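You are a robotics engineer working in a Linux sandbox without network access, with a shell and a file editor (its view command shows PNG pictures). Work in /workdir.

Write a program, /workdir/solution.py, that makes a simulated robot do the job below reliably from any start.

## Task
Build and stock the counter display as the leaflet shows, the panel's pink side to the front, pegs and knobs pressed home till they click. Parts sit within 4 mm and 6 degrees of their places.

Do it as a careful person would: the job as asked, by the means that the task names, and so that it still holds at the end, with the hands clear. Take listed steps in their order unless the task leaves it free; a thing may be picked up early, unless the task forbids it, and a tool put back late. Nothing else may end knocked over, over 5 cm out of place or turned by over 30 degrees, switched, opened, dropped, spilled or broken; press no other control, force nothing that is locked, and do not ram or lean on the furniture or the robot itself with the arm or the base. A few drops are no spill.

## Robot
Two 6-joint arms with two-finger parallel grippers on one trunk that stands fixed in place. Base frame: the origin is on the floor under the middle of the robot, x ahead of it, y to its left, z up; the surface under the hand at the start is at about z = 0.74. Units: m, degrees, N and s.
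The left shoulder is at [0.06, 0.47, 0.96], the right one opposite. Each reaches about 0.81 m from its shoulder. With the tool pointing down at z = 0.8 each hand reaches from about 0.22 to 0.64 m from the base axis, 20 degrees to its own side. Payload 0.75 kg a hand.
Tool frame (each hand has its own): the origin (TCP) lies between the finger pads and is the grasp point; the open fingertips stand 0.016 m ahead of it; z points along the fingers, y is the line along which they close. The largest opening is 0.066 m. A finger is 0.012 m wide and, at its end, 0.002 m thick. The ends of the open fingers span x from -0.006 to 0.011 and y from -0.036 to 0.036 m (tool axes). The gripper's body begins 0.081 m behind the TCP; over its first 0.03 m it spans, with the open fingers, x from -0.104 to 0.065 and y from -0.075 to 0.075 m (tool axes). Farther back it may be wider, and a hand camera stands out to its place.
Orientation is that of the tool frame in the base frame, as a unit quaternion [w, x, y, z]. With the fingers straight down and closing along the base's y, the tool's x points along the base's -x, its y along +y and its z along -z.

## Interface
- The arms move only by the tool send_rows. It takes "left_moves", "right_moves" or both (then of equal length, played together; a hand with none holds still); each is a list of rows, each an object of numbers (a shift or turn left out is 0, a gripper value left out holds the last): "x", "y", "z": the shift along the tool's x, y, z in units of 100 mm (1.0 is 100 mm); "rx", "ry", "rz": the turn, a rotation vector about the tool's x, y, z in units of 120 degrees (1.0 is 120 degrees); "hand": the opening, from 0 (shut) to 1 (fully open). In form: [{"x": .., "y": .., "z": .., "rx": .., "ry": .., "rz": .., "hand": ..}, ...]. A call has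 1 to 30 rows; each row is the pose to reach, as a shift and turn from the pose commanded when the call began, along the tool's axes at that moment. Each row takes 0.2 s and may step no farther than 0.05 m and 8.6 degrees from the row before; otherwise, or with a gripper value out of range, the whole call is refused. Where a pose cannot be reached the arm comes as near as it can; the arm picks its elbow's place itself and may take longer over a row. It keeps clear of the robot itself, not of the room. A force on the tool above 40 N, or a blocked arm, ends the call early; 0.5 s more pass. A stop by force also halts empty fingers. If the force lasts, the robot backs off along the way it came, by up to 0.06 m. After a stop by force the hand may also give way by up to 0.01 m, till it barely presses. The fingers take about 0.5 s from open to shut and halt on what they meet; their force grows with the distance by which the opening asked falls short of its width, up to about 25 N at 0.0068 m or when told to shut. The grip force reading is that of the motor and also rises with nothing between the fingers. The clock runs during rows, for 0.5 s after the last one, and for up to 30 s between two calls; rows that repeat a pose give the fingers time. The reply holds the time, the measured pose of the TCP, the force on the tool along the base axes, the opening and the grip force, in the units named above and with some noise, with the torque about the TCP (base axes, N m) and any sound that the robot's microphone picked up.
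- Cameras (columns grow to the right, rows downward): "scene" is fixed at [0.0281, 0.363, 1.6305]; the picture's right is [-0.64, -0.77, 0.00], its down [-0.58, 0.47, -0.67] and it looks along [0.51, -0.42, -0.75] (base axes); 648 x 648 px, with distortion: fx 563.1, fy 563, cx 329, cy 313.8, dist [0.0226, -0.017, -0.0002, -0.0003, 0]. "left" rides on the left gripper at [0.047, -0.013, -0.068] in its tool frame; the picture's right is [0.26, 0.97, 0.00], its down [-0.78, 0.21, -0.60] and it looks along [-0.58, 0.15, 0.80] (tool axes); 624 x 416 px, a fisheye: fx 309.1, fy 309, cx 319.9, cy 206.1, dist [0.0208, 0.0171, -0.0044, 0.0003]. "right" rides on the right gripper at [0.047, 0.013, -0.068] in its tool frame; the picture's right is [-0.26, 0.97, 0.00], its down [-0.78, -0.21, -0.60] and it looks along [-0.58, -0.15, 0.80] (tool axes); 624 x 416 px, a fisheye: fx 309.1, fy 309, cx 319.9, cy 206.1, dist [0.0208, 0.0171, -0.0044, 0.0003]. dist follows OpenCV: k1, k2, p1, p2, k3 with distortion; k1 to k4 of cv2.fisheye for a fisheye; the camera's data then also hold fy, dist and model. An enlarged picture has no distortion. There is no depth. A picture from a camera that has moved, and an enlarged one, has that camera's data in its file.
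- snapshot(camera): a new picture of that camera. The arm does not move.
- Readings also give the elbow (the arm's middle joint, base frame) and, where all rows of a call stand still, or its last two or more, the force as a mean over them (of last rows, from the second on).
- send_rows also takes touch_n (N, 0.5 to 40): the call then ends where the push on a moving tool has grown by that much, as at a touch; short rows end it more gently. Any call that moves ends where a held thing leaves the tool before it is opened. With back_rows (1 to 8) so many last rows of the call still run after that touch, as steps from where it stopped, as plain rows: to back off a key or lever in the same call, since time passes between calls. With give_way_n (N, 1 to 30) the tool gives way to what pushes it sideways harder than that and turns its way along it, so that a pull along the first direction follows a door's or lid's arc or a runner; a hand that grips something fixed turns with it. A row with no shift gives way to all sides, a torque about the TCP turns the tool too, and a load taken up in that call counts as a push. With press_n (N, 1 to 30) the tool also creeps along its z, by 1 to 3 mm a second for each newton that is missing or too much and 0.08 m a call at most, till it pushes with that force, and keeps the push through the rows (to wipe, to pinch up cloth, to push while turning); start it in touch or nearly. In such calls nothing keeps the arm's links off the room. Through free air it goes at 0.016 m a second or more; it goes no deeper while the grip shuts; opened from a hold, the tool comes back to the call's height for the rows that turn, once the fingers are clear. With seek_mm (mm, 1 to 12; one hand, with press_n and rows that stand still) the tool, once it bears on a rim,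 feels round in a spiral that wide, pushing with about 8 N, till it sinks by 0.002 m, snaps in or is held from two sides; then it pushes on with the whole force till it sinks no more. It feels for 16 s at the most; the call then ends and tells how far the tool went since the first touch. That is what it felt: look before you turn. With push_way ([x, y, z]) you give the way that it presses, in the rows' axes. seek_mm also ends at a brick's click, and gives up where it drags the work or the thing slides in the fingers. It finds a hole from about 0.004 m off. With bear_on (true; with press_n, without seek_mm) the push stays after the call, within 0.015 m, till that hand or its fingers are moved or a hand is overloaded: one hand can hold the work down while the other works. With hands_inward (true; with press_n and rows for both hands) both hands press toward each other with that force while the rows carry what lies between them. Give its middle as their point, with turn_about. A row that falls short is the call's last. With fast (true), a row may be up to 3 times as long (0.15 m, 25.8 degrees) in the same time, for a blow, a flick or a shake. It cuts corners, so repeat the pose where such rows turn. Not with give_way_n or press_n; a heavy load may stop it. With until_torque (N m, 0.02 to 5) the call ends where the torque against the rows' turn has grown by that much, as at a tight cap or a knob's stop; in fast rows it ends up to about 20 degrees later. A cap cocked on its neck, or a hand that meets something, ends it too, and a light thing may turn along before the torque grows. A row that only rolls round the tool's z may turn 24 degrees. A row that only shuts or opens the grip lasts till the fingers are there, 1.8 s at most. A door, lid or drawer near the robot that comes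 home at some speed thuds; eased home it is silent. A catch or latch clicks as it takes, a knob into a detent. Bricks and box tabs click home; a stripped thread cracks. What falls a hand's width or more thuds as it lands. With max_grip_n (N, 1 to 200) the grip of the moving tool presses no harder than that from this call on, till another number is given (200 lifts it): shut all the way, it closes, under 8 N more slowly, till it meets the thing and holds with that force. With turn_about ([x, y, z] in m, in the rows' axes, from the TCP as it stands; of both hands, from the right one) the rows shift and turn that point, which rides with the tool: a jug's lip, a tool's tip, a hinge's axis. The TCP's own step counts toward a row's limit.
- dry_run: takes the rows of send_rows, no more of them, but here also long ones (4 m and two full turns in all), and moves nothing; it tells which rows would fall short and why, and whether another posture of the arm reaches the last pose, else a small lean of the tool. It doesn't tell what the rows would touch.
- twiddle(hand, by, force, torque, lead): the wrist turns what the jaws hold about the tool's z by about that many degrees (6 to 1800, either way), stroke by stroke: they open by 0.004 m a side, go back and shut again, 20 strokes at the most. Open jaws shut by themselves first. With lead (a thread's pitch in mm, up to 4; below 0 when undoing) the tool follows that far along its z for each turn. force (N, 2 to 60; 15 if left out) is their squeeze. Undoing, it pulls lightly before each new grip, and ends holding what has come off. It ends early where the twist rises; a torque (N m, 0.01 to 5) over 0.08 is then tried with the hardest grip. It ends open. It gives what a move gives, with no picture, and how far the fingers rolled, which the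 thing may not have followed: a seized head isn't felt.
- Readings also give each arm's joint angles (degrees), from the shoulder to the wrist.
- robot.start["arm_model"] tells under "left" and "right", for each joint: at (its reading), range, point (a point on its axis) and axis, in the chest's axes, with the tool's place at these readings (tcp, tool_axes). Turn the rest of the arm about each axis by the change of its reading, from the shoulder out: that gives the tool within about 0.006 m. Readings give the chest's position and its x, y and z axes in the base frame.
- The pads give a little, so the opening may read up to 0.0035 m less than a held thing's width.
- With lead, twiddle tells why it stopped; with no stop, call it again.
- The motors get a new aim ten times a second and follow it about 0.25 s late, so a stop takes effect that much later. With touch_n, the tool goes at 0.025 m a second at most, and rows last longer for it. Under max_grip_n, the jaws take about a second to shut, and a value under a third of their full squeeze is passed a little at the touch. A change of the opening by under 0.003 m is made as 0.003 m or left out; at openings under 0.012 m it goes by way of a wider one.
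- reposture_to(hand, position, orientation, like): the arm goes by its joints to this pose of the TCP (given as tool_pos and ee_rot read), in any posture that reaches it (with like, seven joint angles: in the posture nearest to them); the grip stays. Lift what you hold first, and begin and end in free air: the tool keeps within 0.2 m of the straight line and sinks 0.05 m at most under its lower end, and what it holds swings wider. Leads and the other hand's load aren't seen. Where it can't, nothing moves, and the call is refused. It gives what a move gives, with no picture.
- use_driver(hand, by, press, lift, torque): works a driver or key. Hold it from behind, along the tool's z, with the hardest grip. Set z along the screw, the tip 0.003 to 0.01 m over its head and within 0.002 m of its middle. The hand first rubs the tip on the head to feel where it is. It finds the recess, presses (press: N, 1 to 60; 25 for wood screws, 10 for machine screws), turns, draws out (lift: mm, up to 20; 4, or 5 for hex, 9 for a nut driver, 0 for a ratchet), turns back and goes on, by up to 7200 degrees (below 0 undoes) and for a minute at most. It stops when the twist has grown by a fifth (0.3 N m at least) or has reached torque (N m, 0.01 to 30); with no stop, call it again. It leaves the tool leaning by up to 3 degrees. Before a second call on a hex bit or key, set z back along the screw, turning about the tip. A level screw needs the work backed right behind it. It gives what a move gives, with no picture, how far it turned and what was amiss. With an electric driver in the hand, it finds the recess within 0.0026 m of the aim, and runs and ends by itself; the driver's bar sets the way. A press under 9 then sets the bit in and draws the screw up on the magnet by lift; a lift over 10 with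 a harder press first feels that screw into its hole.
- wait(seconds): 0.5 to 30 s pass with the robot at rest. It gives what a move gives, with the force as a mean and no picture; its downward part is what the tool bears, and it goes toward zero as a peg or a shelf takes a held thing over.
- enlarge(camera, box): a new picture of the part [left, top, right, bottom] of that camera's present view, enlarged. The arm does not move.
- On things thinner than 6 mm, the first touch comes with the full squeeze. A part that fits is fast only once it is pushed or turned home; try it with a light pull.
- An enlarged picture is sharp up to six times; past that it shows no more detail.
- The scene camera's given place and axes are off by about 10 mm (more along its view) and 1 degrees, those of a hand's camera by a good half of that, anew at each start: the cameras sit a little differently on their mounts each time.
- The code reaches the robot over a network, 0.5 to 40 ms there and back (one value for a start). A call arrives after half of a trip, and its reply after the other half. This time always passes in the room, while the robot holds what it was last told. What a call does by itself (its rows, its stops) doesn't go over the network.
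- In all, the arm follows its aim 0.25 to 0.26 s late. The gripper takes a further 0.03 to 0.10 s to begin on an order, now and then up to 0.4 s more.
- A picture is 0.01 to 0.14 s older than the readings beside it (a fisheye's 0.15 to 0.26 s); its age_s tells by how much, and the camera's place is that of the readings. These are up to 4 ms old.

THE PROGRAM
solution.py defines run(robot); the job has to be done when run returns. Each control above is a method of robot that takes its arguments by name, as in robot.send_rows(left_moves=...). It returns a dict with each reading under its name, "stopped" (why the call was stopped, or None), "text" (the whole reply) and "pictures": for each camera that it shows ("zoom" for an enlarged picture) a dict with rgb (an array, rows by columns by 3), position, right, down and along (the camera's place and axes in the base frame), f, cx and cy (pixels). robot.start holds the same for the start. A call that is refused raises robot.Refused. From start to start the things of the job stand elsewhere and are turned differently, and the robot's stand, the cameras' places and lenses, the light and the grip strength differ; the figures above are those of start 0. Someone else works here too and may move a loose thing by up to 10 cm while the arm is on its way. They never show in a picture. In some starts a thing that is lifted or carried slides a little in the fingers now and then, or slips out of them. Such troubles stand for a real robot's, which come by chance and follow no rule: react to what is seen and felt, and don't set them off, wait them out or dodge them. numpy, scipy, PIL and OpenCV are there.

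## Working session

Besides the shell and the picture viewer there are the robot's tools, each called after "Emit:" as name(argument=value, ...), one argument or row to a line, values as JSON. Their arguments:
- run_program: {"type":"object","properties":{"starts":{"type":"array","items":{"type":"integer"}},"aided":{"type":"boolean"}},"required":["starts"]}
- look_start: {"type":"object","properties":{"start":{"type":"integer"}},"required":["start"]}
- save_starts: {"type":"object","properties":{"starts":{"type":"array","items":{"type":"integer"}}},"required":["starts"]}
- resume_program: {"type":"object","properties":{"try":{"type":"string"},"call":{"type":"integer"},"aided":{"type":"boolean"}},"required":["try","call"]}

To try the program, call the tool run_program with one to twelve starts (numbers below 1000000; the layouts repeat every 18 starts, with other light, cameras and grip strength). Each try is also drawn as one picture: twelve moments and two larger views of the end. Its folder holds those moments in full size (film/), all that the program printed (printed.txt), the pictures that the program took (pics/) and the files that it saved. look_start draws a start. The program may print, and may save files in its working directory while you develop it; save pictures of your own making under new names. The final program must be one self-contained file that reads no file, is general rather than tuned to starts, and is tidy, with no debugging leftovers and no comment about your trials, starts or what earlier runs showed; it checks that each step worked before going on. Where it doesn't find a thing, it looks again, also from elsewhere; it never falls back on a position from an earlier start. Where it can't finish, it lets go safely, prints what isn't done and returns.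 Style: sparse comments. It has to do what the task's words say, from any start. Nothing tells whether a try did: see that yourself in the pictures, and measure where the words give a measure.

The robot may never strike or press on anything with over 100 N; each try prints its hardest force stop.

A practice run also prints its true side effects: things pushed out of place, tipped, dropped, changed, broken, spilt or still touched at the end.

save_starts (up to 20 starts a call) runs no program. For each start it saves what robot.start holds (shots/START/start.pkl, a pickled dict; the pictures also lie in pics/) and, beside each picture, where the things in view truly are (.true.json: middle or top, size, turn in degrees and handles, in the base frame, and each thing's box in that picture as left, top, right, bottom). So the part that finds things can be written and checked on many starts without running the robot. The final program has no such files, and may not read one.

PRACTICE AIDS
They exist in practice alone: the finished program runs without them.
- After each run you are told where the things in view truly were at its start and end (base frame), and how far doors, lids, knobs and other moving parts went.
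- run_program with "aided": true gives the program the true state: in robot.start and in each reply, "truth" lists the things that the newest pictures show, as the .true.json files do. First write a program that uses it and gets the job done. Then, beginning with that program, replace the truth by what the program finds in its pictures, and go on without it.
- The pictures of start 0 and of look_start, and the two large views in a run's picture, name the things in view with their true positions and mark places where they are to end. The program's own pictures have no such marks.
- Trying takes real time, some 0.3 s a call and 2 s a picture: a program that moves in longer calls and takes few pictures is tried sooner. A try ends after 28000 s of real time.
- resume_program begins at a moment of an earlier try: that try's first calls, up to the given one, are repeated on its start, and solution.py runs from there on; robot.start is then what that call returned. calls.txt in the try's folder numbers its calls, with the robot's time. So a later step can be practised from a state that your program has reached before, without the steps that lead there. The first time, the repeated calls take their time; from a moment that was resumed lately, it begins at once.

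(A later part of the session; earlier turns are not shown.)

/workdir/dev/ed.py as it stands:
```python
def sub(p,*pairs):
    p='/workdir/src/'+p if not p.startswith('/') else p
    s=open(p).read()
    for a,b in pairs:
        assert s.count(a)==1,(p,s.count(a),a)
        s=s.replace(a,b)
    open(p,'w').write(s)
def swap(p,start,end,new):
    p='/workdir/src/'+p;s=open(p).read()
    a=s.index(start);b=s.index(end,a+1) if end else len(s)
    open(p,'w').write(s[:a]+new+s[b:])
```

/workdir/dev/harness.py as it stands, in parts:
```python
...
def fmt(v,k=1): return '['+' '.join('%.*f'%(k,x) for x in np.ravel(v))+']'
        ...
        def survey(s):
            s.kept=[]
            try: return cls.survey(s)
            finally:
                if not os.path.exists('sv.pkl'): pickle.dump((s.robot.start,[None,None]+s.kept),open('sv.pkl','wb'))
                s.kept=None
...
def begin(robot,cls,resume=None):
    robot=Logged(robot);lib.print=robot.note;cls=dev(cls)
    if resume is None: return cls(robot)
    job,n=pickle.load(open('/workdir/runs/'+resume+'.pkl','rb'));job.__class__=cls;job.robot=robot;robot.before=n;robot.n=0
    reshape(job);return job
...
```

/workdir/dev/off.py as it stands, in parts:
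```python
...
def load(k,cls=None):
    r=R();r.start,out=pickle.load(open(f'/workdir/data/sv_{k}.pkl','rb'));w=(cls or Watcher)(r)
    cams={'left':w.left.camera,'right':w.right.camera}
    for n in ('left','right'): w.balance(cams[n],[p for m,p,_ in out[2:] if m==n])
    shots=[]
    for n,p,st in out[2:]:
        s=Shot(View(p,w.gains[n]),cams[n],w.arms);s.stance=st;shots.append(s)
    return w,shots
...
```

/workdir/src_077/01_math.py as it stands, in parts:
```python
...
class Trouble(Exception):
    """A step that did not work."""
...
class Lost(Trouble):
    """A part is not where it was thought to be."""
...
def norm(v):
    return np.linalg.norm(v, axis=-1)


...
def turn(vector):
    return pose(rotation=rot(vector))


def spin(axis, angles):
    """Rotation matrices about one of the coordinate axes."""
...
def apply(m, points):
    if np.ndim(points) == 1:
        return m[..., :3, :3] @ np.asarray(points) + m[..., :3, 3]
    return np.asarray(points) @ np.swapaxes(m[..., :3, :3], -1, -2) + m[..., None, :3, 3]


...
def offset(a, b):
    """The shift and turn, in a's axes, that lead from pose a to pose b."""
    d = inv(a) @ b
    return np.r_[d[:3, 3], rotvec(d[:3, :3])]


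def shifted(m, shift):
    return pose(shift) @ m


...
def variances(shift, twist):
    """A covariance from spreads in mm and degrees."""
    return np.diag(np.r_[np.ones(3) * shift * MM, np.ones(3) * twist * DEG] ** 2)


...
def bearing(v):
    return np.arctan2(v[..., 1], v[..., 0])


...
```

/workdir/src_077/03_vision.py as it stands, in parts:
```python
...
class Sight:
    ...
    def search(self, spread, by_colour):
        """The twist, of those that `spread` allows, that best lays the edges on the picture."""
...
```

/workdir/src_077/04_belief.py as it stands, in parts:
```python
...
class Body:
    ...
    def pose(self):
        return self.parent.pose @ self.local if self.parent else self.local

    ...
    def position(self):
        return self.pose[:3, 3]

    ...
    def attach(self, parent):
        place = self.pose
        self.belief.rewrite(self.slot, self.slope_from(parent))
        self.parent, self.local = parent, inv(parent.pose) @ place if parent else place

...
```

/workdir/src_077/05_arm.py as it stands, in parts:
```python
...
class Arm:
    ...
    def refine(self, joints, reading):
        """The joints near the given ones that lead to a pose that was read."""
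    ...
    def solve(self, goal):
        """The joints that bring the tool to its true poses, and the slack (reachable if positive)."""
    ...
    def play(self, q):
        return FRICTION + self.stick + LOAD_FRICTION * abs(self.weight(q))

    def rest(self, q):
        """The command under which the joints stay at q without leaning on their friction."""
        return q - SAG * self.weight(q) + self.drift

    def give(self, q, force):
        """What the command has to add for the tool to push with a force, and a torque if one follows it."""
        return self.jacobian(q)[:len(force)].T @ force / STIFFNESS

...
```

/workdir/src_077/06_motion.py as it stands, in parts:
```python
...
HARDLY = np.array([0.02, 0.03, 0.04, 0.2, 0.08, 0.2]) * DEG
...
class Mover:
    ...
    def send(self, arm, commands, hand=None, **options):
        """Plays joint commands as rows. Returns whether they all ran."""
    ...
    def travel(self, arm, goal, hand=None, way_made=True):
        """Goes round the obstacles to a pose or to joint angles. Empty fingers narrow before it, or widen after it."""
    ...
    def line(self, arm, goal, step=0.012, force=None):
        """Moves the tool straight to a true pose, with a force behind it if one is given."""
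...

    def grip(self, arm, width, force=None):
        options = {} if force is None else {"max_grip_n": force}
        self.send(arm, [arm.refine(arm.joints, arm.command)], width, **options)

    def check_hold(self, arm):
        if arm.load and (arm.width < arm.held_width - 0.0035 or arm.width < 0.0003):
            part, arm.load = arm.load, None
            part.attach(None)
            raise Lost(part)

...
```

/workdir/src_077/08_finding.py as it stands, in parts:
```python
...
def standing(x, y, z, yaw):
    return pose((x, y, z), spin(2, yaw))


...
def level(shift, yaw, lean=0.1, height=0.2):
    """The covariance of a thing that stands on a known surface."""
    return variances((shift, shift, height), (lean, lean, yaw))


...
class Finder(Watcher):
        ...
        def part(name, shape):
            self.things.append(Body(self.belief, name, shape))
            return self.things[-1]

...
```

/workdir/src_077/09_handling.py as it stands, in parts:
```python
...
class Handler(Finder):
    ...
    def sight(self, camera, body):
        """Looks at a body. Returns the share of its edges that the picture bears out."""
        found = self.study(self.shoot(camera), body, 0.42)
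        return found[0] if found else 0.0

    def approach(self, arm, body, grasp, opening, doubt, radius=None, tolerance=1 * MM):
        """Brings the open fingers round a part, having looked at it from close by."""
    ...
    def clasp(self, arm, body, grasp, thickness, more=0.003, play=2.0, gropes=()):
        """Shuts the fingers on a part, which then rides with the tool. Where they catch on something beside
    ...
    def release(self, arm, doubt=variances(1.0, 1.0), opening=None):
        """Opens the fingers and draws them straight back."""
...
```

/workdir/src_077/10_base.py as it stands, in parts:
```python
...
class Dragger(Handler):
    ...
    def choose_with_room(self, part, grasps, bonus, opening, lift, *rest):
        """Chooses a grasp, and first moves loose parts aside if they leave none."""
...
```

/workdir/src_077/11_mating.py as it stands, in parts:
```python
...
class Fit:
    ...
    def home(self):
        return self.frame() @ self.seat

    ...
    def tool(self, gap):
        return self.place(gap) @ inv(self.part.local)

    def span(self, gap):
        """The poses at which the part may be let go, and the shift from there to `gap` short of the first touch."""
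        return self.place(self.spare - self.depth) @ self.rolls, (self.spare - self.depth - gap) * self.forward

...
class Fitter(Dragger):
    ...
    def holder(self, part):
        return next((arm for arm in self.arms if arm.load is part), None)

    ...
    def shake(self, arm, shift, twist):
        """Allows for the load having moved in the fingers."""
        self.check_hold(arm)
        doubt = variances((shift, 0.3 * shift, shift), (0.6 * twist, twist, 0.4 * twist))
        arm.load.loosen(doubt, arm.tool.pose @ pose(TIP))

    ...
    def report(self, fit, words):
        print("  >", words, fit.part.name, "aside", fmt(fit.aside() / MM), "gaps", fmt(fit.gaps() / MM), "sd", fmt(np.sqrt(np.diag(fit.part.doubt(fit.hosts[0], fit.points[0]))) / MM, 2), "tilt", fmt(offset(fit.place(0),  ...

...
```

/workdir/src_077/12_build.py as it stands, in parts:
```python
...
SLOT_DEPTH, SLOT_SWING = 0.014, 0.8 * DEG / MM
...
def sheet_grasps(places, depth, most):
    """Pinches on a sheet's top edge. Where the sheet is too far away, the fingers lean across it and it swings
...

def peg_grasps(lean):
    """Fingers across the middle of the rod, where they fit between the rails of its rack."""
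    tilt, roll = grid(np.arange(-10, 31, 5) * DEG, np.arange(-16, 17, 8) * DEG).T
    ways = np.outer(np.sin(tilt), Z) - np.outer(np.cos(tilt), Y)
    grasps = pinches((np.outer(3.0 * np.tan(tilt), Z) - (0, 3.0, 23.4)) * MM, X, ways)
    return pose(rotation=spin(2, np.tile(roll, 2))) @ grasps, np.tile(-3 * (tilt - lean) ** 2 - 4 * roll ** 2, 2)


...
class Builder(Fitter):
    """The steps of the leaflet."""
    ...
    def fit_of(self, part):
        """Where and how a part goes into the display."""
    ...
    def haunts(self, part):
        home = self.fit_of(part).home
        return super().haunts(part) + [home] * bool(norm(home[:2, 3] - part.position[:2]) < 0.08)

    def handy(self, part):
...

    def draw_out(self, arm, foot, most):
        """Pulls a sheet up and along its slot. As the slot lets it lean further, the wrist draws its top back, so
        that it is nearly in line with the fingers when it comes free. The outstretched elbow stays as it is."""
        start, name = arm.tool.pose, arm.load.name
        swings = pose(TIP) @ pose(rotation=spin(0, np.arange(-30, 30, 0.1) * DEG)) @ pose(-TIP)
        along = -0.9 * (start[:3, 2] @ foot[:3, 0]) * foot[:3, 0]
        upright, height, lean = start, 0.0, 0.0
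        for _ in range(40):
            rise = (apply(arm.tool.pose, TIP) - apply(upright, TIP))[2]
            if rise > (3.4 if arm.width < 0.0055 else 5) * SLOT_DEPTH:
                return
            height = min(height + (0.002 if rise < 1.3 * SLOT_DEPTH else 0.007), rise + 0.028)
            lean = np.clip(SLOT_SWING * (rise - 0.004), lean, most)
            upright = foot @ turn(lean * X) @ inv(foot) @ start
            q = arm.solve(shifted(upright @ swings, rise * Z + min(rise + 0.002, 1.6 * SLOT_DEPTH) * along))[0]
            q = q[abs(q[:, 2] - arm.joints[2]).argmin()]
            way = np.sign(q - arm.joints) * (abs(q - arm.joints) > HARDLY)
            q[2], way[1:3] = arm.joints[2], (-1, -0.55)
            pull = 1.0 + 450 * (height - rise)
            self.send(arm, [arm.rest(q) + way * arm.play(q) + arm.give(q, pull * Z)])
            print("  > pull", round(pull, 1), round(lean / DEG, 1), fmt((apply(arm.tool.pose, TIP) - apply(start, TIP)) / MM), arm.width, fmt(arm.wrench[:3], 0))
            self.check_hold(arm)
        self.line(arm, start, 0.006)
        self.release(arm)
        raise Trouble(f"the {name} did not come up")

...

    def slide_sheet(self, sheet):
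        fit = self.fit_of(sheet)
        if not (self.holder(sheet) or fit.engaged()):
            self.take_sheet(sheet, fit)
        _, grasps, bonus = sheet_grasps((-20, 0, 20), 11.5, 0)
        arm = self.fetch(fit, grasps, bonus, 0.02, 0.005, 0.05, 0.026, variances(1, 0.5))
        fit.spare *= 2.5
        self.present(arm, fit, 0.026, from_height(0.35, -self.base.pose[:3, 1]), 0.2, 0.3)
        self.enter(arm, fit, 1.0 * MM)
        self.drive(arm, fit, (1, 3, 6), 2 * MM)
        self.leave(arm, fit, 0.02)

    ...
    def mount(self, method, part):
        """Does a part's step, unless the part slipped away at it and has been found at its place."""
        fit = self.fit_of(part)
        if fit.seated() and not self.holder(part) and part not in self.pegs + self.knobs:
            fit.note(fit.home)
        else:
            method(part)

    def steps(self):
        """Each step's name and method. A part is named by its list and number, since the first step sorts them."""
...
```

```bash
cd /workdir; for k in 104 106 108 115; do echo == $k; grep -A400 "GRASP panel" runs/079_start$k/log.txt | grep -E "GRASP|> (pull|true|at|again)|^the|Trouble|stopped" | cut -c1-130 | awk '/> true/{printf "%s\n",$0;next}/> pull/{printf "%s",$0;next}{print}' | sed 's/  > true//' | cut -c1-170| head -50; done
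```

```text
== 104
GRASP panel left [-12.8 2.3 -8.8] z [0.60 0.51 -0.62] x [0.72 -0.01 0.70] -9.87
  > at panel [0.9 0.4 -0.3][-0.0 0.1 -0.0] [14 64 35 39 45 90]
 [[[0.745, 0.2, 0.81], -90.0, 94, [0.744, 0.876]]]
#35 send_rows {'left_moves': 1} [0.7335, 0.2076, 0.8778] F[-14.6, 3.0, 0.6] w0.0 g26.1 stopped in row 1 (left hand): the held thin
  > pull 1.9 0.0 [2.5 1.2 14.7] 0.0 [-15 3 1] [[[0.755, 0.2, 0.81], -90.0, 84, [0.744, 0.876]]]
the panel is not where it was
GRASP panel left [-23.4 -1.4 -8.7] z [0.60 0.55 -0.59] x [0.72 -0.03 0.70] -10.31
    raise Trouble(f"given up after {TRIES} tries")
lib.Trouble: given up after 2 tries
== 106
GRASP panel left [-11.5 1.8 -9.2] z [0.52 0.46 -0.72] x [0.81 -0.01 0.59] -8.74
  > again panel [-3.5 3.6 3.7][-0.2 -0.3 -0.1] [10 61 37 32 49 90]
  > at panel [-0.6 1.5 1.0][0.0 -0.0 -0.0] [10 61 36 33 50 90]
 [[[0.745, 0.25, 0.81], -90.0, 94, [0.744, 0.876]]]
  > pull 1.9 0.0 [0.0 -0.4 2.1] 0.0115 [-3 2 -7] [[[0.745, 0.25, 0.81], -90.0, 94, [0.744, 0.876]]]
  > pull 1.9 0.0 [-0.9 -0.3 2.3] 0.0112 [9 -1 -7] [[[0.745, 0.25, 0.81], -90.0, 94, [0.744, 0.876]]]
  > pull 2.7 0.0 [-0.6 -0.5 3.9] 0.0106 [15 -1 -6] [[[0.745, 0.25, 0.81], -90.0, 94, [0.744, 0.876]]]
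  > pull 2.9 0.0 [-0.4 -0.8 5.3] 0.0099 [14 -3 -8] [[[0.746, 0.25, 0.81], -90.0, 93, [0.744, 0.876]]]
  > pull 3.1 1.0 [-3.3 -1.0 5.5] 0.0093 [15 -3 -10] [[[0.744, 0.25, 0.81], -90.0, 95, [0.744, 0.876]]]
  > pull 3.9 1.3 [-3.6 -1.1 5.7] 0.009 [16 -4 -9] [[[0.744, 0.25, 0.81], -90.0, 95, [0.744, 0.876]]]
  > pull 4.7 1.5 [-3.9 -1.4 7.2] 0.009 [17 -4 -10] [[[0.744, 0.249, 0.811], -90.0, 95, [0.745, 0.878]]]
  > pull 4.9 2.7 [-6.9 -1.7 11.3] 0.0083 [-5 0 -9] [[[0.743, 0.249, 0.816], -90.0, 96, [0.749, 0.883]]]
  > pull 3.9 6.1 [-12.7 -0.4 14.6] 0.0074 [30 -7 -7] [[[0.74, 0.25, 0.819], -90.0, 99, [0.753, 0.886]]]
  > pull 2.9 9.5 [-20.7 1.8 13.7] 0.0064 [-4 -0 -10] [[[0.736, 0.252, 0.819], -90.0, 103, [0.753, 0.884]]]
  > pull 3.6 9.8 [-21.8 2.6 15.1] 0.0061 [11 -3 -9] [[[0.736, 0.253, 0.82], -90.0, 103, [0.755, 0.886]]]
  > pull 3.8 11.0 [-24.5 3.1 18.6] 0.0058 [-10 -1 -9] [[[0.734, 0.253, 0.824], -90.0, 104, [0.759, 0.889]]]
  > pull 5.1 11.0 [-22.3 7.5 26.1] 0.0045 [11 -2 -7] [[[0.748, 0.26, 0.835], -84.0, 114, [0.772, 0.897]]]
  > pull 4.9 11.0 [-22.1 8.4 33.8] 0.0042 [6 -1 -8] [[[0.748, 0.261, 0.842], -84.0, 114, [0.779, 0.905]]]
  > pull 4.6 11.0 [-21.8 8.5 38.6] 0.0042 [-0 0 -9] [[[0.749, 0.261, 0.847], -83.0, 114, [0.784, 0.91]]]
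  > pull 5.5 11.0 [-21.4 9.2 49.2] 0.0042 [34 -5 -2] [[[0.75, 0.261, 0.858], -84.0, 115, [0.796, 0.921]]]
GRASP header left [-10.6 2.8 -10.5] z [0.57 0.24 -0.79] x [0.81 0.01 0.59] -5.63
  > at header [-0.7 0.2 -0.0][0.2 -0.2 0.3] [9 67 38 35 59 86]
 [[[0.694, 0.25, 0.769], -90.0, 3, [0.744, 0.794]]]
  > pull 1.9 0.0 [-1.8 -0.5 0.2] 0.0058 [34 -4 -9] [[[0.694, 0.25, 0.769], -90.0, 5, [0.744, 0.794]]]
  > pull 2.7 0.0 [-2.1 -0.6 0.3] 0.0054 [-17 2 -8] [[[0.693, 0.25, 0.769], -90.0, 6, [0.744, 0.794]]]
  > pull 3.6 0.0 [-2.1 -0.6 0.6] 0.0054 [-9 2 -10] [[[0.693, 0.25, 0.769], -90.0, 6, [0.744, 0.795]]]
  > pull 4.3 0.0 [-0.9 -1.2 3.3] 0.0058 [31 -4 -8] [[[0.694, 0.249, 0.772], -90.0, 5, [0.747, 0.798]]]
  > pull 4.0 0.0 [-2.1 -2.1 5.4] 0.0054 [9 -2 -10] [[[0.694, 0.248, 0.774], -90.0, 6, [0.748, 0.801]]]
  > pull 4.0 0.0 [-2.2 -2.1 5.6] 0.0054 [26 -6 -11] [[[0.693, 0.248, 0.774], -90.0, 6, [0.748, 0.801]]]
  > pull 4.8 0.0 [-3.1 -2.1 5.9] 0.0051 [-4 -1 -10] [[[0.693, 0.248, 0.775], -90.0, 7, [0.748, 0.801]]]
  > pull 5.5 0.0 [-1.7 -2.5 11.6] 0.0054 [-17 1 -7] [[[0.694, 0.248, 0.78], -90.0, 5, [0.753, 0.807]]]
  > pull 3.9 0.0 [-3.7 -0.8 12.5] 0.0051 [1 -2 -9] [[[0.692, 0.25, 0.781], -90.0, 8, [0.755, 0.808]]]
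  > pull 4.4 0.0 [-3.2 0.2 14.7] 0.0051 [-9 -1 -9] [[[0.693, 0.251, 0.783], -90.0, 7, [0.756, 0.81]]]
  > pull 4.3 0.0 [-3.1 0.4 15.2] 0.0051 [-4 -2 -10] [[[0.693, 0.251, 0.784], -90.0, 7, [0.756, 0.811]]]
  > pull 5.0 0.0 [-3.1 1.0 16.3] 0.0051 [-8 -1 -10] [[[0.693, 0.252, 0.785], -90.0, 7, [0.758, 0.812]]]
  > pull 5.4 0.0 [4.7 7.2 31.5] 0.0038 [36 -5 -6] [[[0.704, 0.257, 0.8], -83.0, 13, [0.773, 0.828]]]
  > pull 1.7 0.0 [1.8 9.6 34.0] 0.0038 [15 -3 -8] [[[0.701, 0.26, 0.803], -83.0, 12, [0.776, 0.83]]]
  > pull 3.7 0.0 [1.6 10.1 41.1] 0.0038 [25 -4 -7] [[[0.701, 0.261, 0.811], -83.0, 12, [0.784, 0.837]]]
  > pull 3.6 0.0 [1.4 10.0 47.4] 0.0038 [3 -1 -7] [[[0.701, 0.26, 0.816], -83.0, 12, [0.789, 0.843]]]
  > pull 4.0 0.0 [1.6 9.6 54.1] 0.0038 [-1 0 -10] [[[0.701, 0.26, 0.823], -83.0, 12, [0.796, 0.85]]]
== 108
GRASP panel left [-24.0 2.1 -8.8] z [0.60 0.53 -0.60] x [0.71 -0.01 0.70] -10.42
  > at panel [-0.6 0.2 -0.9][-0.2 -0.0 0.2] [13 64 35 42 45 88]
 [[[0.745, 0.2, 0.81], -90.0, 94, [0.744, 0.876]]]
  > pull 1.9 0.0 [0.9 -0.4 12.8] 0.0 [17 -3 -4] [[[0.754, 0.2, 0.81], -90.0, 85, [0.744, 0.876]]]
the panel is not where it was
#37 send_rows {'right_moves': 6} [0.2698, -0.4498, 1.0705] F[0.4, 1.2, -0.8] w0.066 g0.1 stopped in row 1 (left hand): the held th
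the right arm was stopped on its way
    raise Trouble(f"given up after {TRIES} tries")
lib.Trouble: given up after 2 tries
== 115
GRASP panel left [-12.1 2.6 -9.0] z [0.61 0.48 -0.63] x [0.72 -0.01 0.69] -9.39
  > at panel [-0.3 -0.2 0.3][0.2 -0.1 0.1] [11 64 34 47 46 92]
 [[[0.746, 0.2, 0.81], -90.0, 93, [0.744, 0.876]]]
  > pull 1.9 0.0 [-0.9 -0.1 1.6] 0.0109 [-5 1 -6] [[[0.746, 0.2, 0.81], -90.0, 93, [0.744, 0.876]]]
  > pull 2.1 0.0 [-0.9 -0.4 2.9] 0.0102 [6 -1 -7] [[[0.746, 0.2, 0.81], -90.0, 93, [0.744, 0.877]]]
  > pull 2.4 0.0 [-1.4 -0.5 3.1] 0.0102 [-10 0 -9] [[[0.746, 0.2, 0.81], -90.0, 93, [0.744, 0.877]]]
  > pull 3.2 0.0 [-2.0 -0.9 4.5] 0.0099 [-11 0 -10] [[[0.746, 0.2, 0.811], -90.0, 93, [0.745, 0.878]]]
  > pull 3.5 0.4 [-2.3 -1.6 5.4] 0.0099 [38 -8 -10] [[[0.746, 0.199, 0.812], -90.0, 93, [0.745, 0.88]]]
  > pull 3.9 1.2 [-3.7 -1.8 7.5] 0.0096 [35 -7 -10] [[[0.745, 0.199, 0.814], -90.0, 94, [0.747, 0.882]]]
  > pull 3.9 2.9 [-8.6 -1.2 8.1] 0.0087 [11 -4 -10] [[[0.743, 0.199, 0.815], -90.0, 96, [0.748, 0.882]]]
  > pull 4.4 3.5 [-9.3 -0.3 9.5] 0.0081 [4 -3 -9] [[[0.742, 0.2, 0.816], -90.0, 97, [0.749, 0.882]]]
  > pull 4.6 4.7 [-11.3 0.8 12.5] 0.0077 [-6 -0 -10] [[[0.742, 0.201, 0.819], -90.0, 97, [0.753, 0.885]]]
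  > pull 4.1 7.3 [-16.4 1.9 16.1] 0.0068 [5 -2 -9] [[[0.739, 0.202, 0.822], -90.0, 99, [0.756, 0.889]]]
  > pull 3.0 10.8 [-25.0 5.7 16.2] 0.0056 [-6 -1 -9] [[[0.735, 0.204, 0.823], -90.0, 103, [0.755, 0.891]]]
  > pull 5.5 11.0 [-24.4 8.5 19.4] 0.0056 [-4 -0 -11] [[[0.736, 0.206, 0.827], -89.0, 103, [0.756, 0.898]]]
  > pull 7.2 11.0 [-24.0 9.9 21.1] 0.0053 [7 -1 -13] [[[0.736, 0.206, 0.828], -89.0, 103, [0.756, 0.901]]]
  > pull 9.5 11.0 [-21.0 10.5 41.9] 0.0043 [-3 -0 -8] [[[0.752, 0.209, 0.854], -83.0, 113, [0.782, 0.925]]]
  > pull 3.3 11.0 [-23.2 12.0 44.4] 0.0043 [-2 1 -10] [[[0.749, 0.211, 0.854], -83.0, 112, [0.784, 0.924]]]
  > pull 5.4 11.0 [-23.2 11.0 53.2] 0.0043 [8 -2 -7] [[[0.749, 0.21, 0.863], -83.0, 112, [0.793, 0.934]]]
GRASP header left [-11.1 3.2 -10.3] z [0.56 0.29 -0.77] x [0.81 0.01 0.59] -6.48
  > at header [1.2 0.0 0.1][0.1 0.1 -0.0] [12 67 37 39 54 95]
 [[[0.695, 0.2, 0.769], -90.0, 1, [0.744, 0.794]]]
  > pull 1.9 0.0 [-2.1 -0.2 -0.0] 0.0065 [-5 2 -8] [[[0.694, 0.2, 0.769], -90.0, 4, [0.744, 0.794]]]
  > pull 2.8 0.0 [-2.5 -0.8 1.5] 0.0062 [-0 1 -7] [[[0.694, 0.199, 0.77], -90.0, 4, [0.745, 0.796]]]
  > pull 3.0 0.0 [-2.5 -1.0 1.9] 0.0065 [19 -3 -10] [[[0.694, 0.199, 0.771], -90.0, 4, [0.745, 0.796]]]
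  > pull 3.7 0.0 [-2.5 -1.3 2.2] 0.0065 [15 -3 -10] [[[0.694, 0.199, 0.771], -90.0, 4, [0.745, 0.797]]]
  > pull 4.5 0.0 [-2.4 -1.5 2.7] 0.0065 [9 -2 -12] [[[0.694, 0.199, 0.771], -90.0, 4, [0.745, 0.797]]]
#89 send_rows {'left_moves': 1} [0.6924, 0.2233, 0.8021] F[-13.1, 1.4, 1.9] w0.0059 g32.8 stops so far: 1, the hardest at 40 N sto
  > pull 5.2 0.0 [-4.1 -2.0 1.7] 0.0059 [-13 1 2] [[[0.693, 0.198, 0.77], -90.0, 6, [0.745, 0.796]]]
  > pull 6.5 0.0 [-0.9 -3.2 6.8] 0.0068 [-23 4 -8] [[[0.695, 0.197, 0.775], -90.0, 2, [0.747, 0.804]]]
  > pull 5.1 0.0 [-1.8 -3.6 8.1] 0.0065 [9 -3 -10] [[[0.694, 0.197, 0.776], -90.0, 4, [0.747, 0.805]]]
  > pull 5.5 0.0 [-2.6 -3.4 8.2] 0.0065 [15 -5 -11] [[[0.694, 0.198, 0.776], -90.0, 4, [0.748, 0.805]]]
  > pull 6.3 0.0 [-3.0 -2.8 9.7] 0.0062 [-4 -1 -10] [[[0.694, 0.198, 0.778], -90.0, 5, [0.749, 0.807]]]
  > pull 6.5 0.0 [-2.6 -2.4 10.4] 0.0062 [-10 -1 -10] [[[0.694, 0.198, 0.778], -90.0, 5, [0.749, 0.808]]]
  > pull 7.1 0.0 [-2.7 -1.8 12.0] 0.0062 [-3 -2 -10] [[[0.694, 0.199, 0.78], -90.0, 5, [0.751, 0.809]]]
  > pull 7.3 0.0 [-2.7 -1.5 13.1] 0.0062 [4 -4 -12] [[[0.694, 0.199, 0.781], -90.0, 5, [0.752, 0.81]]]
#105 send_rows {'left_moves': 1} [0.6922, 0.2234, 0.8134] F[-10.2, 1.7, 0.1] w0.0059 g33.3 stops so far: 2, the hardest at 40 N st
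  > pull 7.7 0.0 [-4.3 -2.0 12.9] 0.0059 [-10 2 0] [[[0.693, 0.199, 0.781], -90.0, 6, [0.752, 0.81]]]
  > pull 8.7 0.0 [-1.9 -2.2 16.2] 0.0062 [14 -5 -11] [[[0.694, 0.199, 0.784], -90.0, 4, [0.754, 0.814]]]
  > pull 8.1 0.0 [-2.1 0.1 19.6] 0.0062 [-5 -1 -12] [[[0.694, 0.201, 0.787], -90.0, 4, [0.758, 0.817]]]
  > pull 9.7 0.0 [-3.0 0.6 19.7] 0.0062 [22 -8 -14] [[[0.693, 0.202, 0.788], -90.0, 5, [0.758, 0.817]]]
#113 send_rows {'left_moves': 1} [0.6943, 0.2278, 0.825] F[8.7, -1.0, 1.0] w0.004 g32.8 stops so far: 3, the hardest at 40 N stopp
  > pull 12.8 0.0 [-2.0 2.4 24.5] 0.004 [9 -1 1] [[[0.701, 0.203, 0.792], -80.0, 14, [0.767, 0.818]]]
  > pull 13.6 0.0 [6.3 7.9 50.2] 0.004 [2 -1 -8] [[[0.709, 0.208, 0.819], -79.0, 16, [0.791, 0.846]]]
```

```bash
cd /workdir; grep -A75 "GRASP panel" runs/079_start104/log.txt | cut -c1-210 | head -90
```

```text
GRASP panel left [-12.8 2.3 -8.8] z [0.60 0.51 -0.62] x [0.72 -0.01 0.70] -9.87
#28 send_rows {'left_moves': 25} [0.7092, 0.2329, 0.8865] F[13.2, -3.1, -0.7] w0.05 g0.1
#29 snapshot {'camera': 'left'} 
   see 0029_000_l panel 0.99 326 [-1.3 -0.8 1.8][-0.0 -0.1 0.1]
#30 send_rows {'left_moves': 6} [0.7201, 0.2198, 0.8768] F[-28.5, 7.0, 1.7] w0.05 g0.1
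#31 snapshot {'camera': 'left'} 
   see 0031_001_l panel 0.99 350 [-0.2 -0.3 -0.2][-0.0 0.0 -0.1]
#32 send_rows {'left_moves': 7} [0.7316, 0.2068, 0.8622] F[-31.3, 7.8, 2.0] w0.05 g0.1
  > at panel [0.9 0.4 -0.3][-0.0 0.1 -0.0] [14 64 35 39 45 90]
#33 send_rows {'left_moves': 1} [0.7311, 0.2066, 0.8636] F[10.0, -2.0, 0.2] w0.0128 g33.3
#34 snapshot {'camera': 'scene'} 
  > true [[[0.745, 0.2, 0.81], -90.0, 94, [0.744, 0.876]]]
#35 send_rows {'left_moves': 1} [0.7335, 0.2076, 0.8778] F[-14.6, 3.0, 0.6] w0.0 g26.1 stopped in row 1 (left hand): the held thing left the tool; the commanded pose is now the measured one
  > pull 1.9 0.0 [2.5 1.2 14.7] 0.0 [-15 3 1]
#36 snapshot {'camera': 'scene'} 
  > true [[[0.755, 0.2, 0.81], -90.0, 84, [0.744, 0.876]]]
the panel is not where it was
#37 reposture_to {'hand': 'right'} [0.2696, -0.4495, 1.0709] F[1.1, 0.9, -0.2] w0.066 g0.0
#38 send_rows {'right_moves': 6} [0.2704, -0.4456, 1.0717] F[0.1, 1.6, -2.0] w0.066 g0.0
#39 send_rows {'left_moves': 15} [0.7164, 0.2111, 0.9109] F[14.3, -3.5, 0.3] w0.0 g25.9
#40 reposture_to {'hand': 'left'} [0.7165, 0.2111, 0.9109] F[0.7, -0.4, -3.6] w0.0 g25.4
#41 send_rows {'left_moves': 16} [0.6505, 0.283, 0.9573] F[21.2, -1.4, 4.0] w0.0 g25.3
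#42 send_rows {'left_moves': 1} [0.6505, 0.2829, 0.9573] F[12.45, -1.39, 1.98] w0.066 g0.0
#43 snapshot {'camera': 'left'} 
#44 send_rows {'left_moves': 25} [0.6578, 0.176, 1.0042] F[18.8, -12.0, 5.8] w0.066 g0.1
#45 snapshot {'camera': 'left'} 
#46 send_rows {'left_moves': 12} [0.696, 0.3139, 0.9742] F[-2.9, 1.1, -3.5] w0.066 g0.0
#47 snapshot {'camera': 'left'} 
missing: ['panel']
#48 send_rows {'left_moves': 22} [0.6595, 0.2442, 0.9796] F[-2.7, 0.7, -7.7] w0.066 g0.1
#49 send_rows {'left_moves': 25} [0.6496, 0.1829, 1.0102] F[-25.1, 19.5, -7.6] w0.066 g0.1
#50 send_rows {'left_moves': 8} [0.6466, 0.1675, 1.0225] F[-6.0, 6.4, -4.9] w0.066 g0.0
#51 snapshot {'camera': 'left'} 
missing: ['panel']
#52 send_rows {'right_moves': 6} [0.2701, -0.4461, 1.0716] F[2.1, 0.6, 0.2] w0.066 g0.0
#53 send_rows {'left_moves': 15} [0.6286, 0.18, 1.053] F[15.7, -13.1, 7.2] w0.066 g0.0
#54 send_rows {'left_moves': 23} [0.5044, 0.3981, 1.0455] F[16.6, -3.4, 6.9] w0.066 g0.0
#55 snapshot {'camera': 'left'} 
#56 send_rows {'left_moves': 12} [0.4052, 0.168, 1.1257] F[1.5, -0.8, -0.1] w0.066 g0.1
#57 snapshot {'camera': 'left'} 
#58 send_rows {'left_moves': 18} [0.3936, 0.1358, 1.0671] F[3.3, -2.6, -1.5] w0.066 g0.0
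#59 snapshot {'camera': 'left'} 
#60 send_rows {'left_moves': 10} [0.4376, 0.0864, 1.0989] F[-8.0, 6.7, -8.5] w0.066 g0.1
#61 snapshot {'camera': 'left'} 
#62 send_rows {'left_moves': 15} [0.4147, 0.1037, 1.1191] F[16.2, -12.1, 12.2] w0.066 g0.1
#63 send_rows {'left_moves': 13} [0.465, 0.0885, 1.0789] F[-6.2, 6.4, -5.8] w0.066 g0.1
#64 snapshot {'camera': 'left'} 
  > calibrated left 0 0.999 [5.2 3.7 6.1][-0.4 -0.3 -0.0]
#65 send_rows {'left_moves': 18} [0.2643, 0.4607, 1.0678] F[1.3, 1.4, -0.6] w0.066 g0.1
#66 send_rows {'right_moves': 15} [0.5037, -0.399, 1.0455] F[-6.6, -0.4, -4.5] w0.066 g0.0
#67 snapshot {'camera': 'right'} 
#68 send_rows {'right_moves': 12} [0.4058, -0.1671, 1.1253] F[4.6, 4.4, 2.1] w0.066 g0.1
#69 snapshot {'camera': 'right'} 
#70 send_rows {'right_moves': 18} [0.3935, -0.1364, 1.0688] F[3.5, 1.7, 1.3] w0.066 g0.1
#71 snapshot {'camera': 'right'} 
#72 send_rows {'right_moves': 10} [0.4383, -0.0848, 1.0981] F[17.0, 12.5, 10.3] w0.066 g0.1
#73 snapshot {'camera': 'right'} 
#74 send_rows {'right_moves': 15} [0.4174, -0.101, 1.1096] F[23.1, 16.4, 12.0] w0.066 g0.1
#75 send_rows {'right_moves': 13} [0.4661, -0.0872, 1.0754] F[2.9, 2.2, 0.7] w0.066 g0.1
#76 snapshot {'camera': 'right'} 
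  > calibrated right 0 0.993 [-2.5 1.2 -11.8][0.3 0.3 -0.1]
#77 send_rows {'right_moves': 18} [0.2699, -0.4455, 1.0713] F[3.9, -0.6, 2.6] w0.066 g0.1
GRASP panel left [-23.4 -1.4 -8.7] z [0.60 0.55 -0.59] x [0.72 -0.03 0.70] -10.31
#78 send_rows {'left_moves': 25} [0.7122, 0.2397, 0.8969] F[9.9, -2.0, -0.7] w0.05 g0.0
#79 snapshot {'camera': 'left'} 
   see 0079_002_l panel 0.59 195 [-3.0 4.1 -4.0][-1.1 -1.0 -0.7]
   see 0079_002_l panel 0.47 156 [-2.5 6.0 -6.9][-0.7 0.1 0.2]
   see 0079_002_l panel 0.47 157 [-2.5 6.1 -6.9][-0.7 0.1 0.2]
#80 send_rows {'left_moves': 6} [0.7308, 0.231, 0.8763] F[-31.5, 6.2, 1.4] w0.05 g0.1
#81 snapshot {'camera': 'left'} 
   see 0081_003_l panel 0.46 152 [0.3 1.5 -2.0][-1.0 -0.2 -0.1]
   see 0081_003_l panel 0.89 301 [0.4 2.4 -2.8][-3.5 0.1 0.2]
out of the left arm's reach
Traceback (most recent call last):
  File "/workdir/dev/harness.py", line 103, in steps
    try: job.persist(f,*a)
         ~~~~~~~~~~~^^^^^^
  File "/workdir/src/12_build.py", line 383, in persist
    raise Trouble(f"given up after {TRIES} tries")
lib.Trouble: given up after 2 tries
```

```bash
cd /workdir; cat > /tmp/e.py <<'EOF'
from ed import *
swap('12_build.py','    def draw_out(','    def slide_sheet(','''    def draw_out(self, arm, foot, least, most):
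        """Pulls a sheet up and along its slot. As the slot lets it lean further, the wrist draws its top back, so
        that it is nearly in line with the fingers when it comes free; where it binds, the wrist gives some of that
        back. The outstretched elbow stays as it is."""
        start, name = arm.tool.pose, arm.load.name
        swings = pose(TIP) @ pose(rotation=spin(0, np.arange(-30, 30, 0.1) * DEG)) @ pose(-TIP)
        along = -0.9 * (start[:3, 2] @ foot[:3, 0]) * foot[:3, 0]
        upright, height, rise, lean, stalls = start, 0.0, 0.0, least, 0
        while stalls < 45:
            before, rise = rise, (apply(arm.tool.pose, TIP) - apply(upright, TIP))[2]
            if rise > (3.4 if arm.width < 0.0055 else 5) * SLOT_DEPTH:
                return
            stalls += rise < before + 0.001 and height > rise + 0.007
            height = min(height + (0.002 if rise < 1.3 * SLOT_DEPTH else 0.007), rise + 0.028)
            lean = np.clip(least + SLOT_SWING * (rise - 0.005), lean, most)
            upright = foot @ turn((lean - min(0.7 * stalls, 3) * DEG) * X) @ inv(foot) @ start
            q = arm.solve(shifted(upright @ swings, rise * Z + min(rise + 0.002, 1.6 * SLOT_DEPTH) * along))[0]
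            q = q[abs(q[:, 2] - arm.joints[2]).argmin()]
            way = np.sign(q - arm.joints) * (abs(q - arm.joints) > HARDLY)
            q[2], way[1:3] = arm.joints[2], (-1, -0.55)
            pull = 1.0 + 450 * (height - rise)
            self.send(arm, [arm.rest(q) + way * arm.play(q) + arm.give(q, pull * Z)])
            print("  > pull", round(pull, 1), round(lean / DEG - min(0.7 * stalls, 3), 1), fmt((apply(arm.tool.pose, TIP) - apply(start, TIP)) / MM), arm.width, fmt(arm.wrench[:3], 0))
            self.check_hold(arm)
        self.line(arm, start, 0.006)
        self.release(arm)
        raise Trouble(f"the {name} did not come up")

    def take_sheet(self, sheet, fit):
        """Tips a sheet towards the robot if it leans away, pinches it and draws it out of its rack."""
        taken, held, bonus = sheet_grasps((-20, -10, 0, 10, 20), 11.5, 45)
        top, opening = pose(-fit.points[0, 2] * Z), 0.05
        rest, *leans = np.array((3, 0, 11) if sheet is self.panel else (1, -2.5, -2.5)) * DEG
        for _ in range(3):
            foot = footing(sheet.pose, top)
            lean = min(offset(foot, sheet.pose)[3] + 0.008 / top[2, 3], rest)
            near, goal = (foot @ turn(angle * X) @ top for angle in (lean, rest))
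            arm, grasp, k = self.choose_with_room(sheet, inv(sheet.pose) @ near @ taken, bonus, opening,
                                                  0.03 * Z - 0.2 * top[2, 3] * foot[:3, 1], *fit.span(0.04), held)
            self.approach(arm, sheet, grasp, opening, level(2, 0.5, 0.3, 0.5), None, 1.3 * MM)
            self.clasp(arm, sheet, grasp, 0.005, 0.025)
            if norm((goal - near)[:3, 3]) < 0.004:
                break
            self.line(arm, shifted(arm.tool.pose, (goal - near)[:3, 3]), 0.006)
            self.release(arm)
            sheet.put(goal, variances((2, 1, 1), (3, 0.2, 0.5)), about=foot)
            if self.sight(arm.camera, sheet) < 0.5:
                raise Lost(sheet)
        else:
            raise Trouble(f"the {sheet.name} leans away")
        self.draw_out(arm, foot, *leans)
        sheet.local = inv(held[k])
        self.shake(arm, 2, 3)
        self.report(fit, "taken")

''')
sub('12_build.py',('''        home = self.fit_of(part).home
        return super().haunts(part) + [home] * bool(norm(home[:2, 3] - part.position[:2]) < 0.08)
''','''        fit = self.fit_of(part)
        places = super().haunts(part) + [fit.home] * bool(norm(fit.home[:2, 3] - part.position[:2]) < 0.08)
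        if part in (self.panel, self.header):
            top = pose(-fit.points[0, 2] * Z)
            places += [footing(part.origin, top) @ turn(lean * DEG * X) @ top for lean in (-6, 6)]
        return places
'''),('''def peg_grasps(lean):''','''def footing(sheet, top):
    """The upright frame at the foot of a sheet, whose own frame lies at `top` from there."""
    return standing(*apply(sheet, -top[:3, 3]), bearing(sheet[:3, 0]))


def peg_grasps(lean):'''))
sub('06_motion.py',('''    def grip(self, arm, width, force=None):
        options = {} if force is None else {"max_grip_n": force}
        self.send(arm, [arm.refine(arm.joints, arm.command)], width, **options)
''','''    def grip(self, arm, width):
        self.send(arm, [arm.refine(arm.joints, arm.command)], width)
'''))
EOF
./py /tmp/e.py; grep -n "options" src/*.py
cat > dev/x_draw.py <<'EOF'
import sys,os,re; sys.path.insert(0,'/workdir/dev')
from harness import *
_sg=lib.sheet_grasps
def sg(*a):
    t,h,b=_sg(*a);return t,h,b-3*(abs(h[:,0,2])>0.6)
lib.sheet_grasps=sg
def run(robot):
    k=int(re.search(r'start(\d+)',os.getcwd()).group(1))
    class B(Builder):
        spoiled=k%2==0
        def draw_out(self,arm,*a):
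            if self.spoiled and arm.load.name=='panel':
                self.spoiled=False
                self.send(arm,[arm.refine(arm.joints,arm.command)],0,max_grip_n=10)
                try: return Builder.draw_out(self,arm,*a)
                finally: self.send(arm,[arm.refine(arm.joints,arm.command)],0,max_grip_n=200)
            Builder.draw_out(self,arm,*a)
    w=begin(robot,B);lib.TRIES=5
    def first():
        w.survey()
        for p in w.things: p.origin=p.pose
    def drop(sheet):
        def f():
            fit=w.fit_of(sheet);fit.span=lambda d:(None,None);fit.aside=lambda:np.zeros(3)
            w.take_sheet(sheet,fit)
            arm=w.holder(sheet)
            w.line(arm,shifted(arm.tool.pose,0.03*Z))
            w.travel(arm,aim((0.22,0.72,1.05),0,0))
            sheet.attach(None);arm.load=None;w.grip(arm,.05);sheet.known=False;sheet.origin=None;w.things.remove(sheet)
        return f
    print(steps(w,[('survey',first),('p',drop(w.panel)),('h',drop(w.header))]))
EOF
cp dev/x_draw.py solution.py
```

```text
src/06_motion.py:134:    def send(self, arm, commands, hand=None, **options):
src/06_motion.py:147:            reply = self.robot.send_rows(**{arm.side + "_moves": rows}, **options)
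src/10_base.py:102:        options, tolls, torques = [], [], []
src/10_base.py:115:                options.append((arm, grasp, wall))
src/10_base.py:118:        if not options:
src/10_base.py:122:        barred = np.column_stack([np.where(np.isinf(tolls), tolls, 0), np.full(len(options), np.inf, np.float32)])
src/10_base.py:144:                return strokes + [(*options[k], np.array(way[:max(1, len(way) - 1)] + [goal]))]
src/10_base.py:145:            strokes.append((*options[k], np.array(way)))
```

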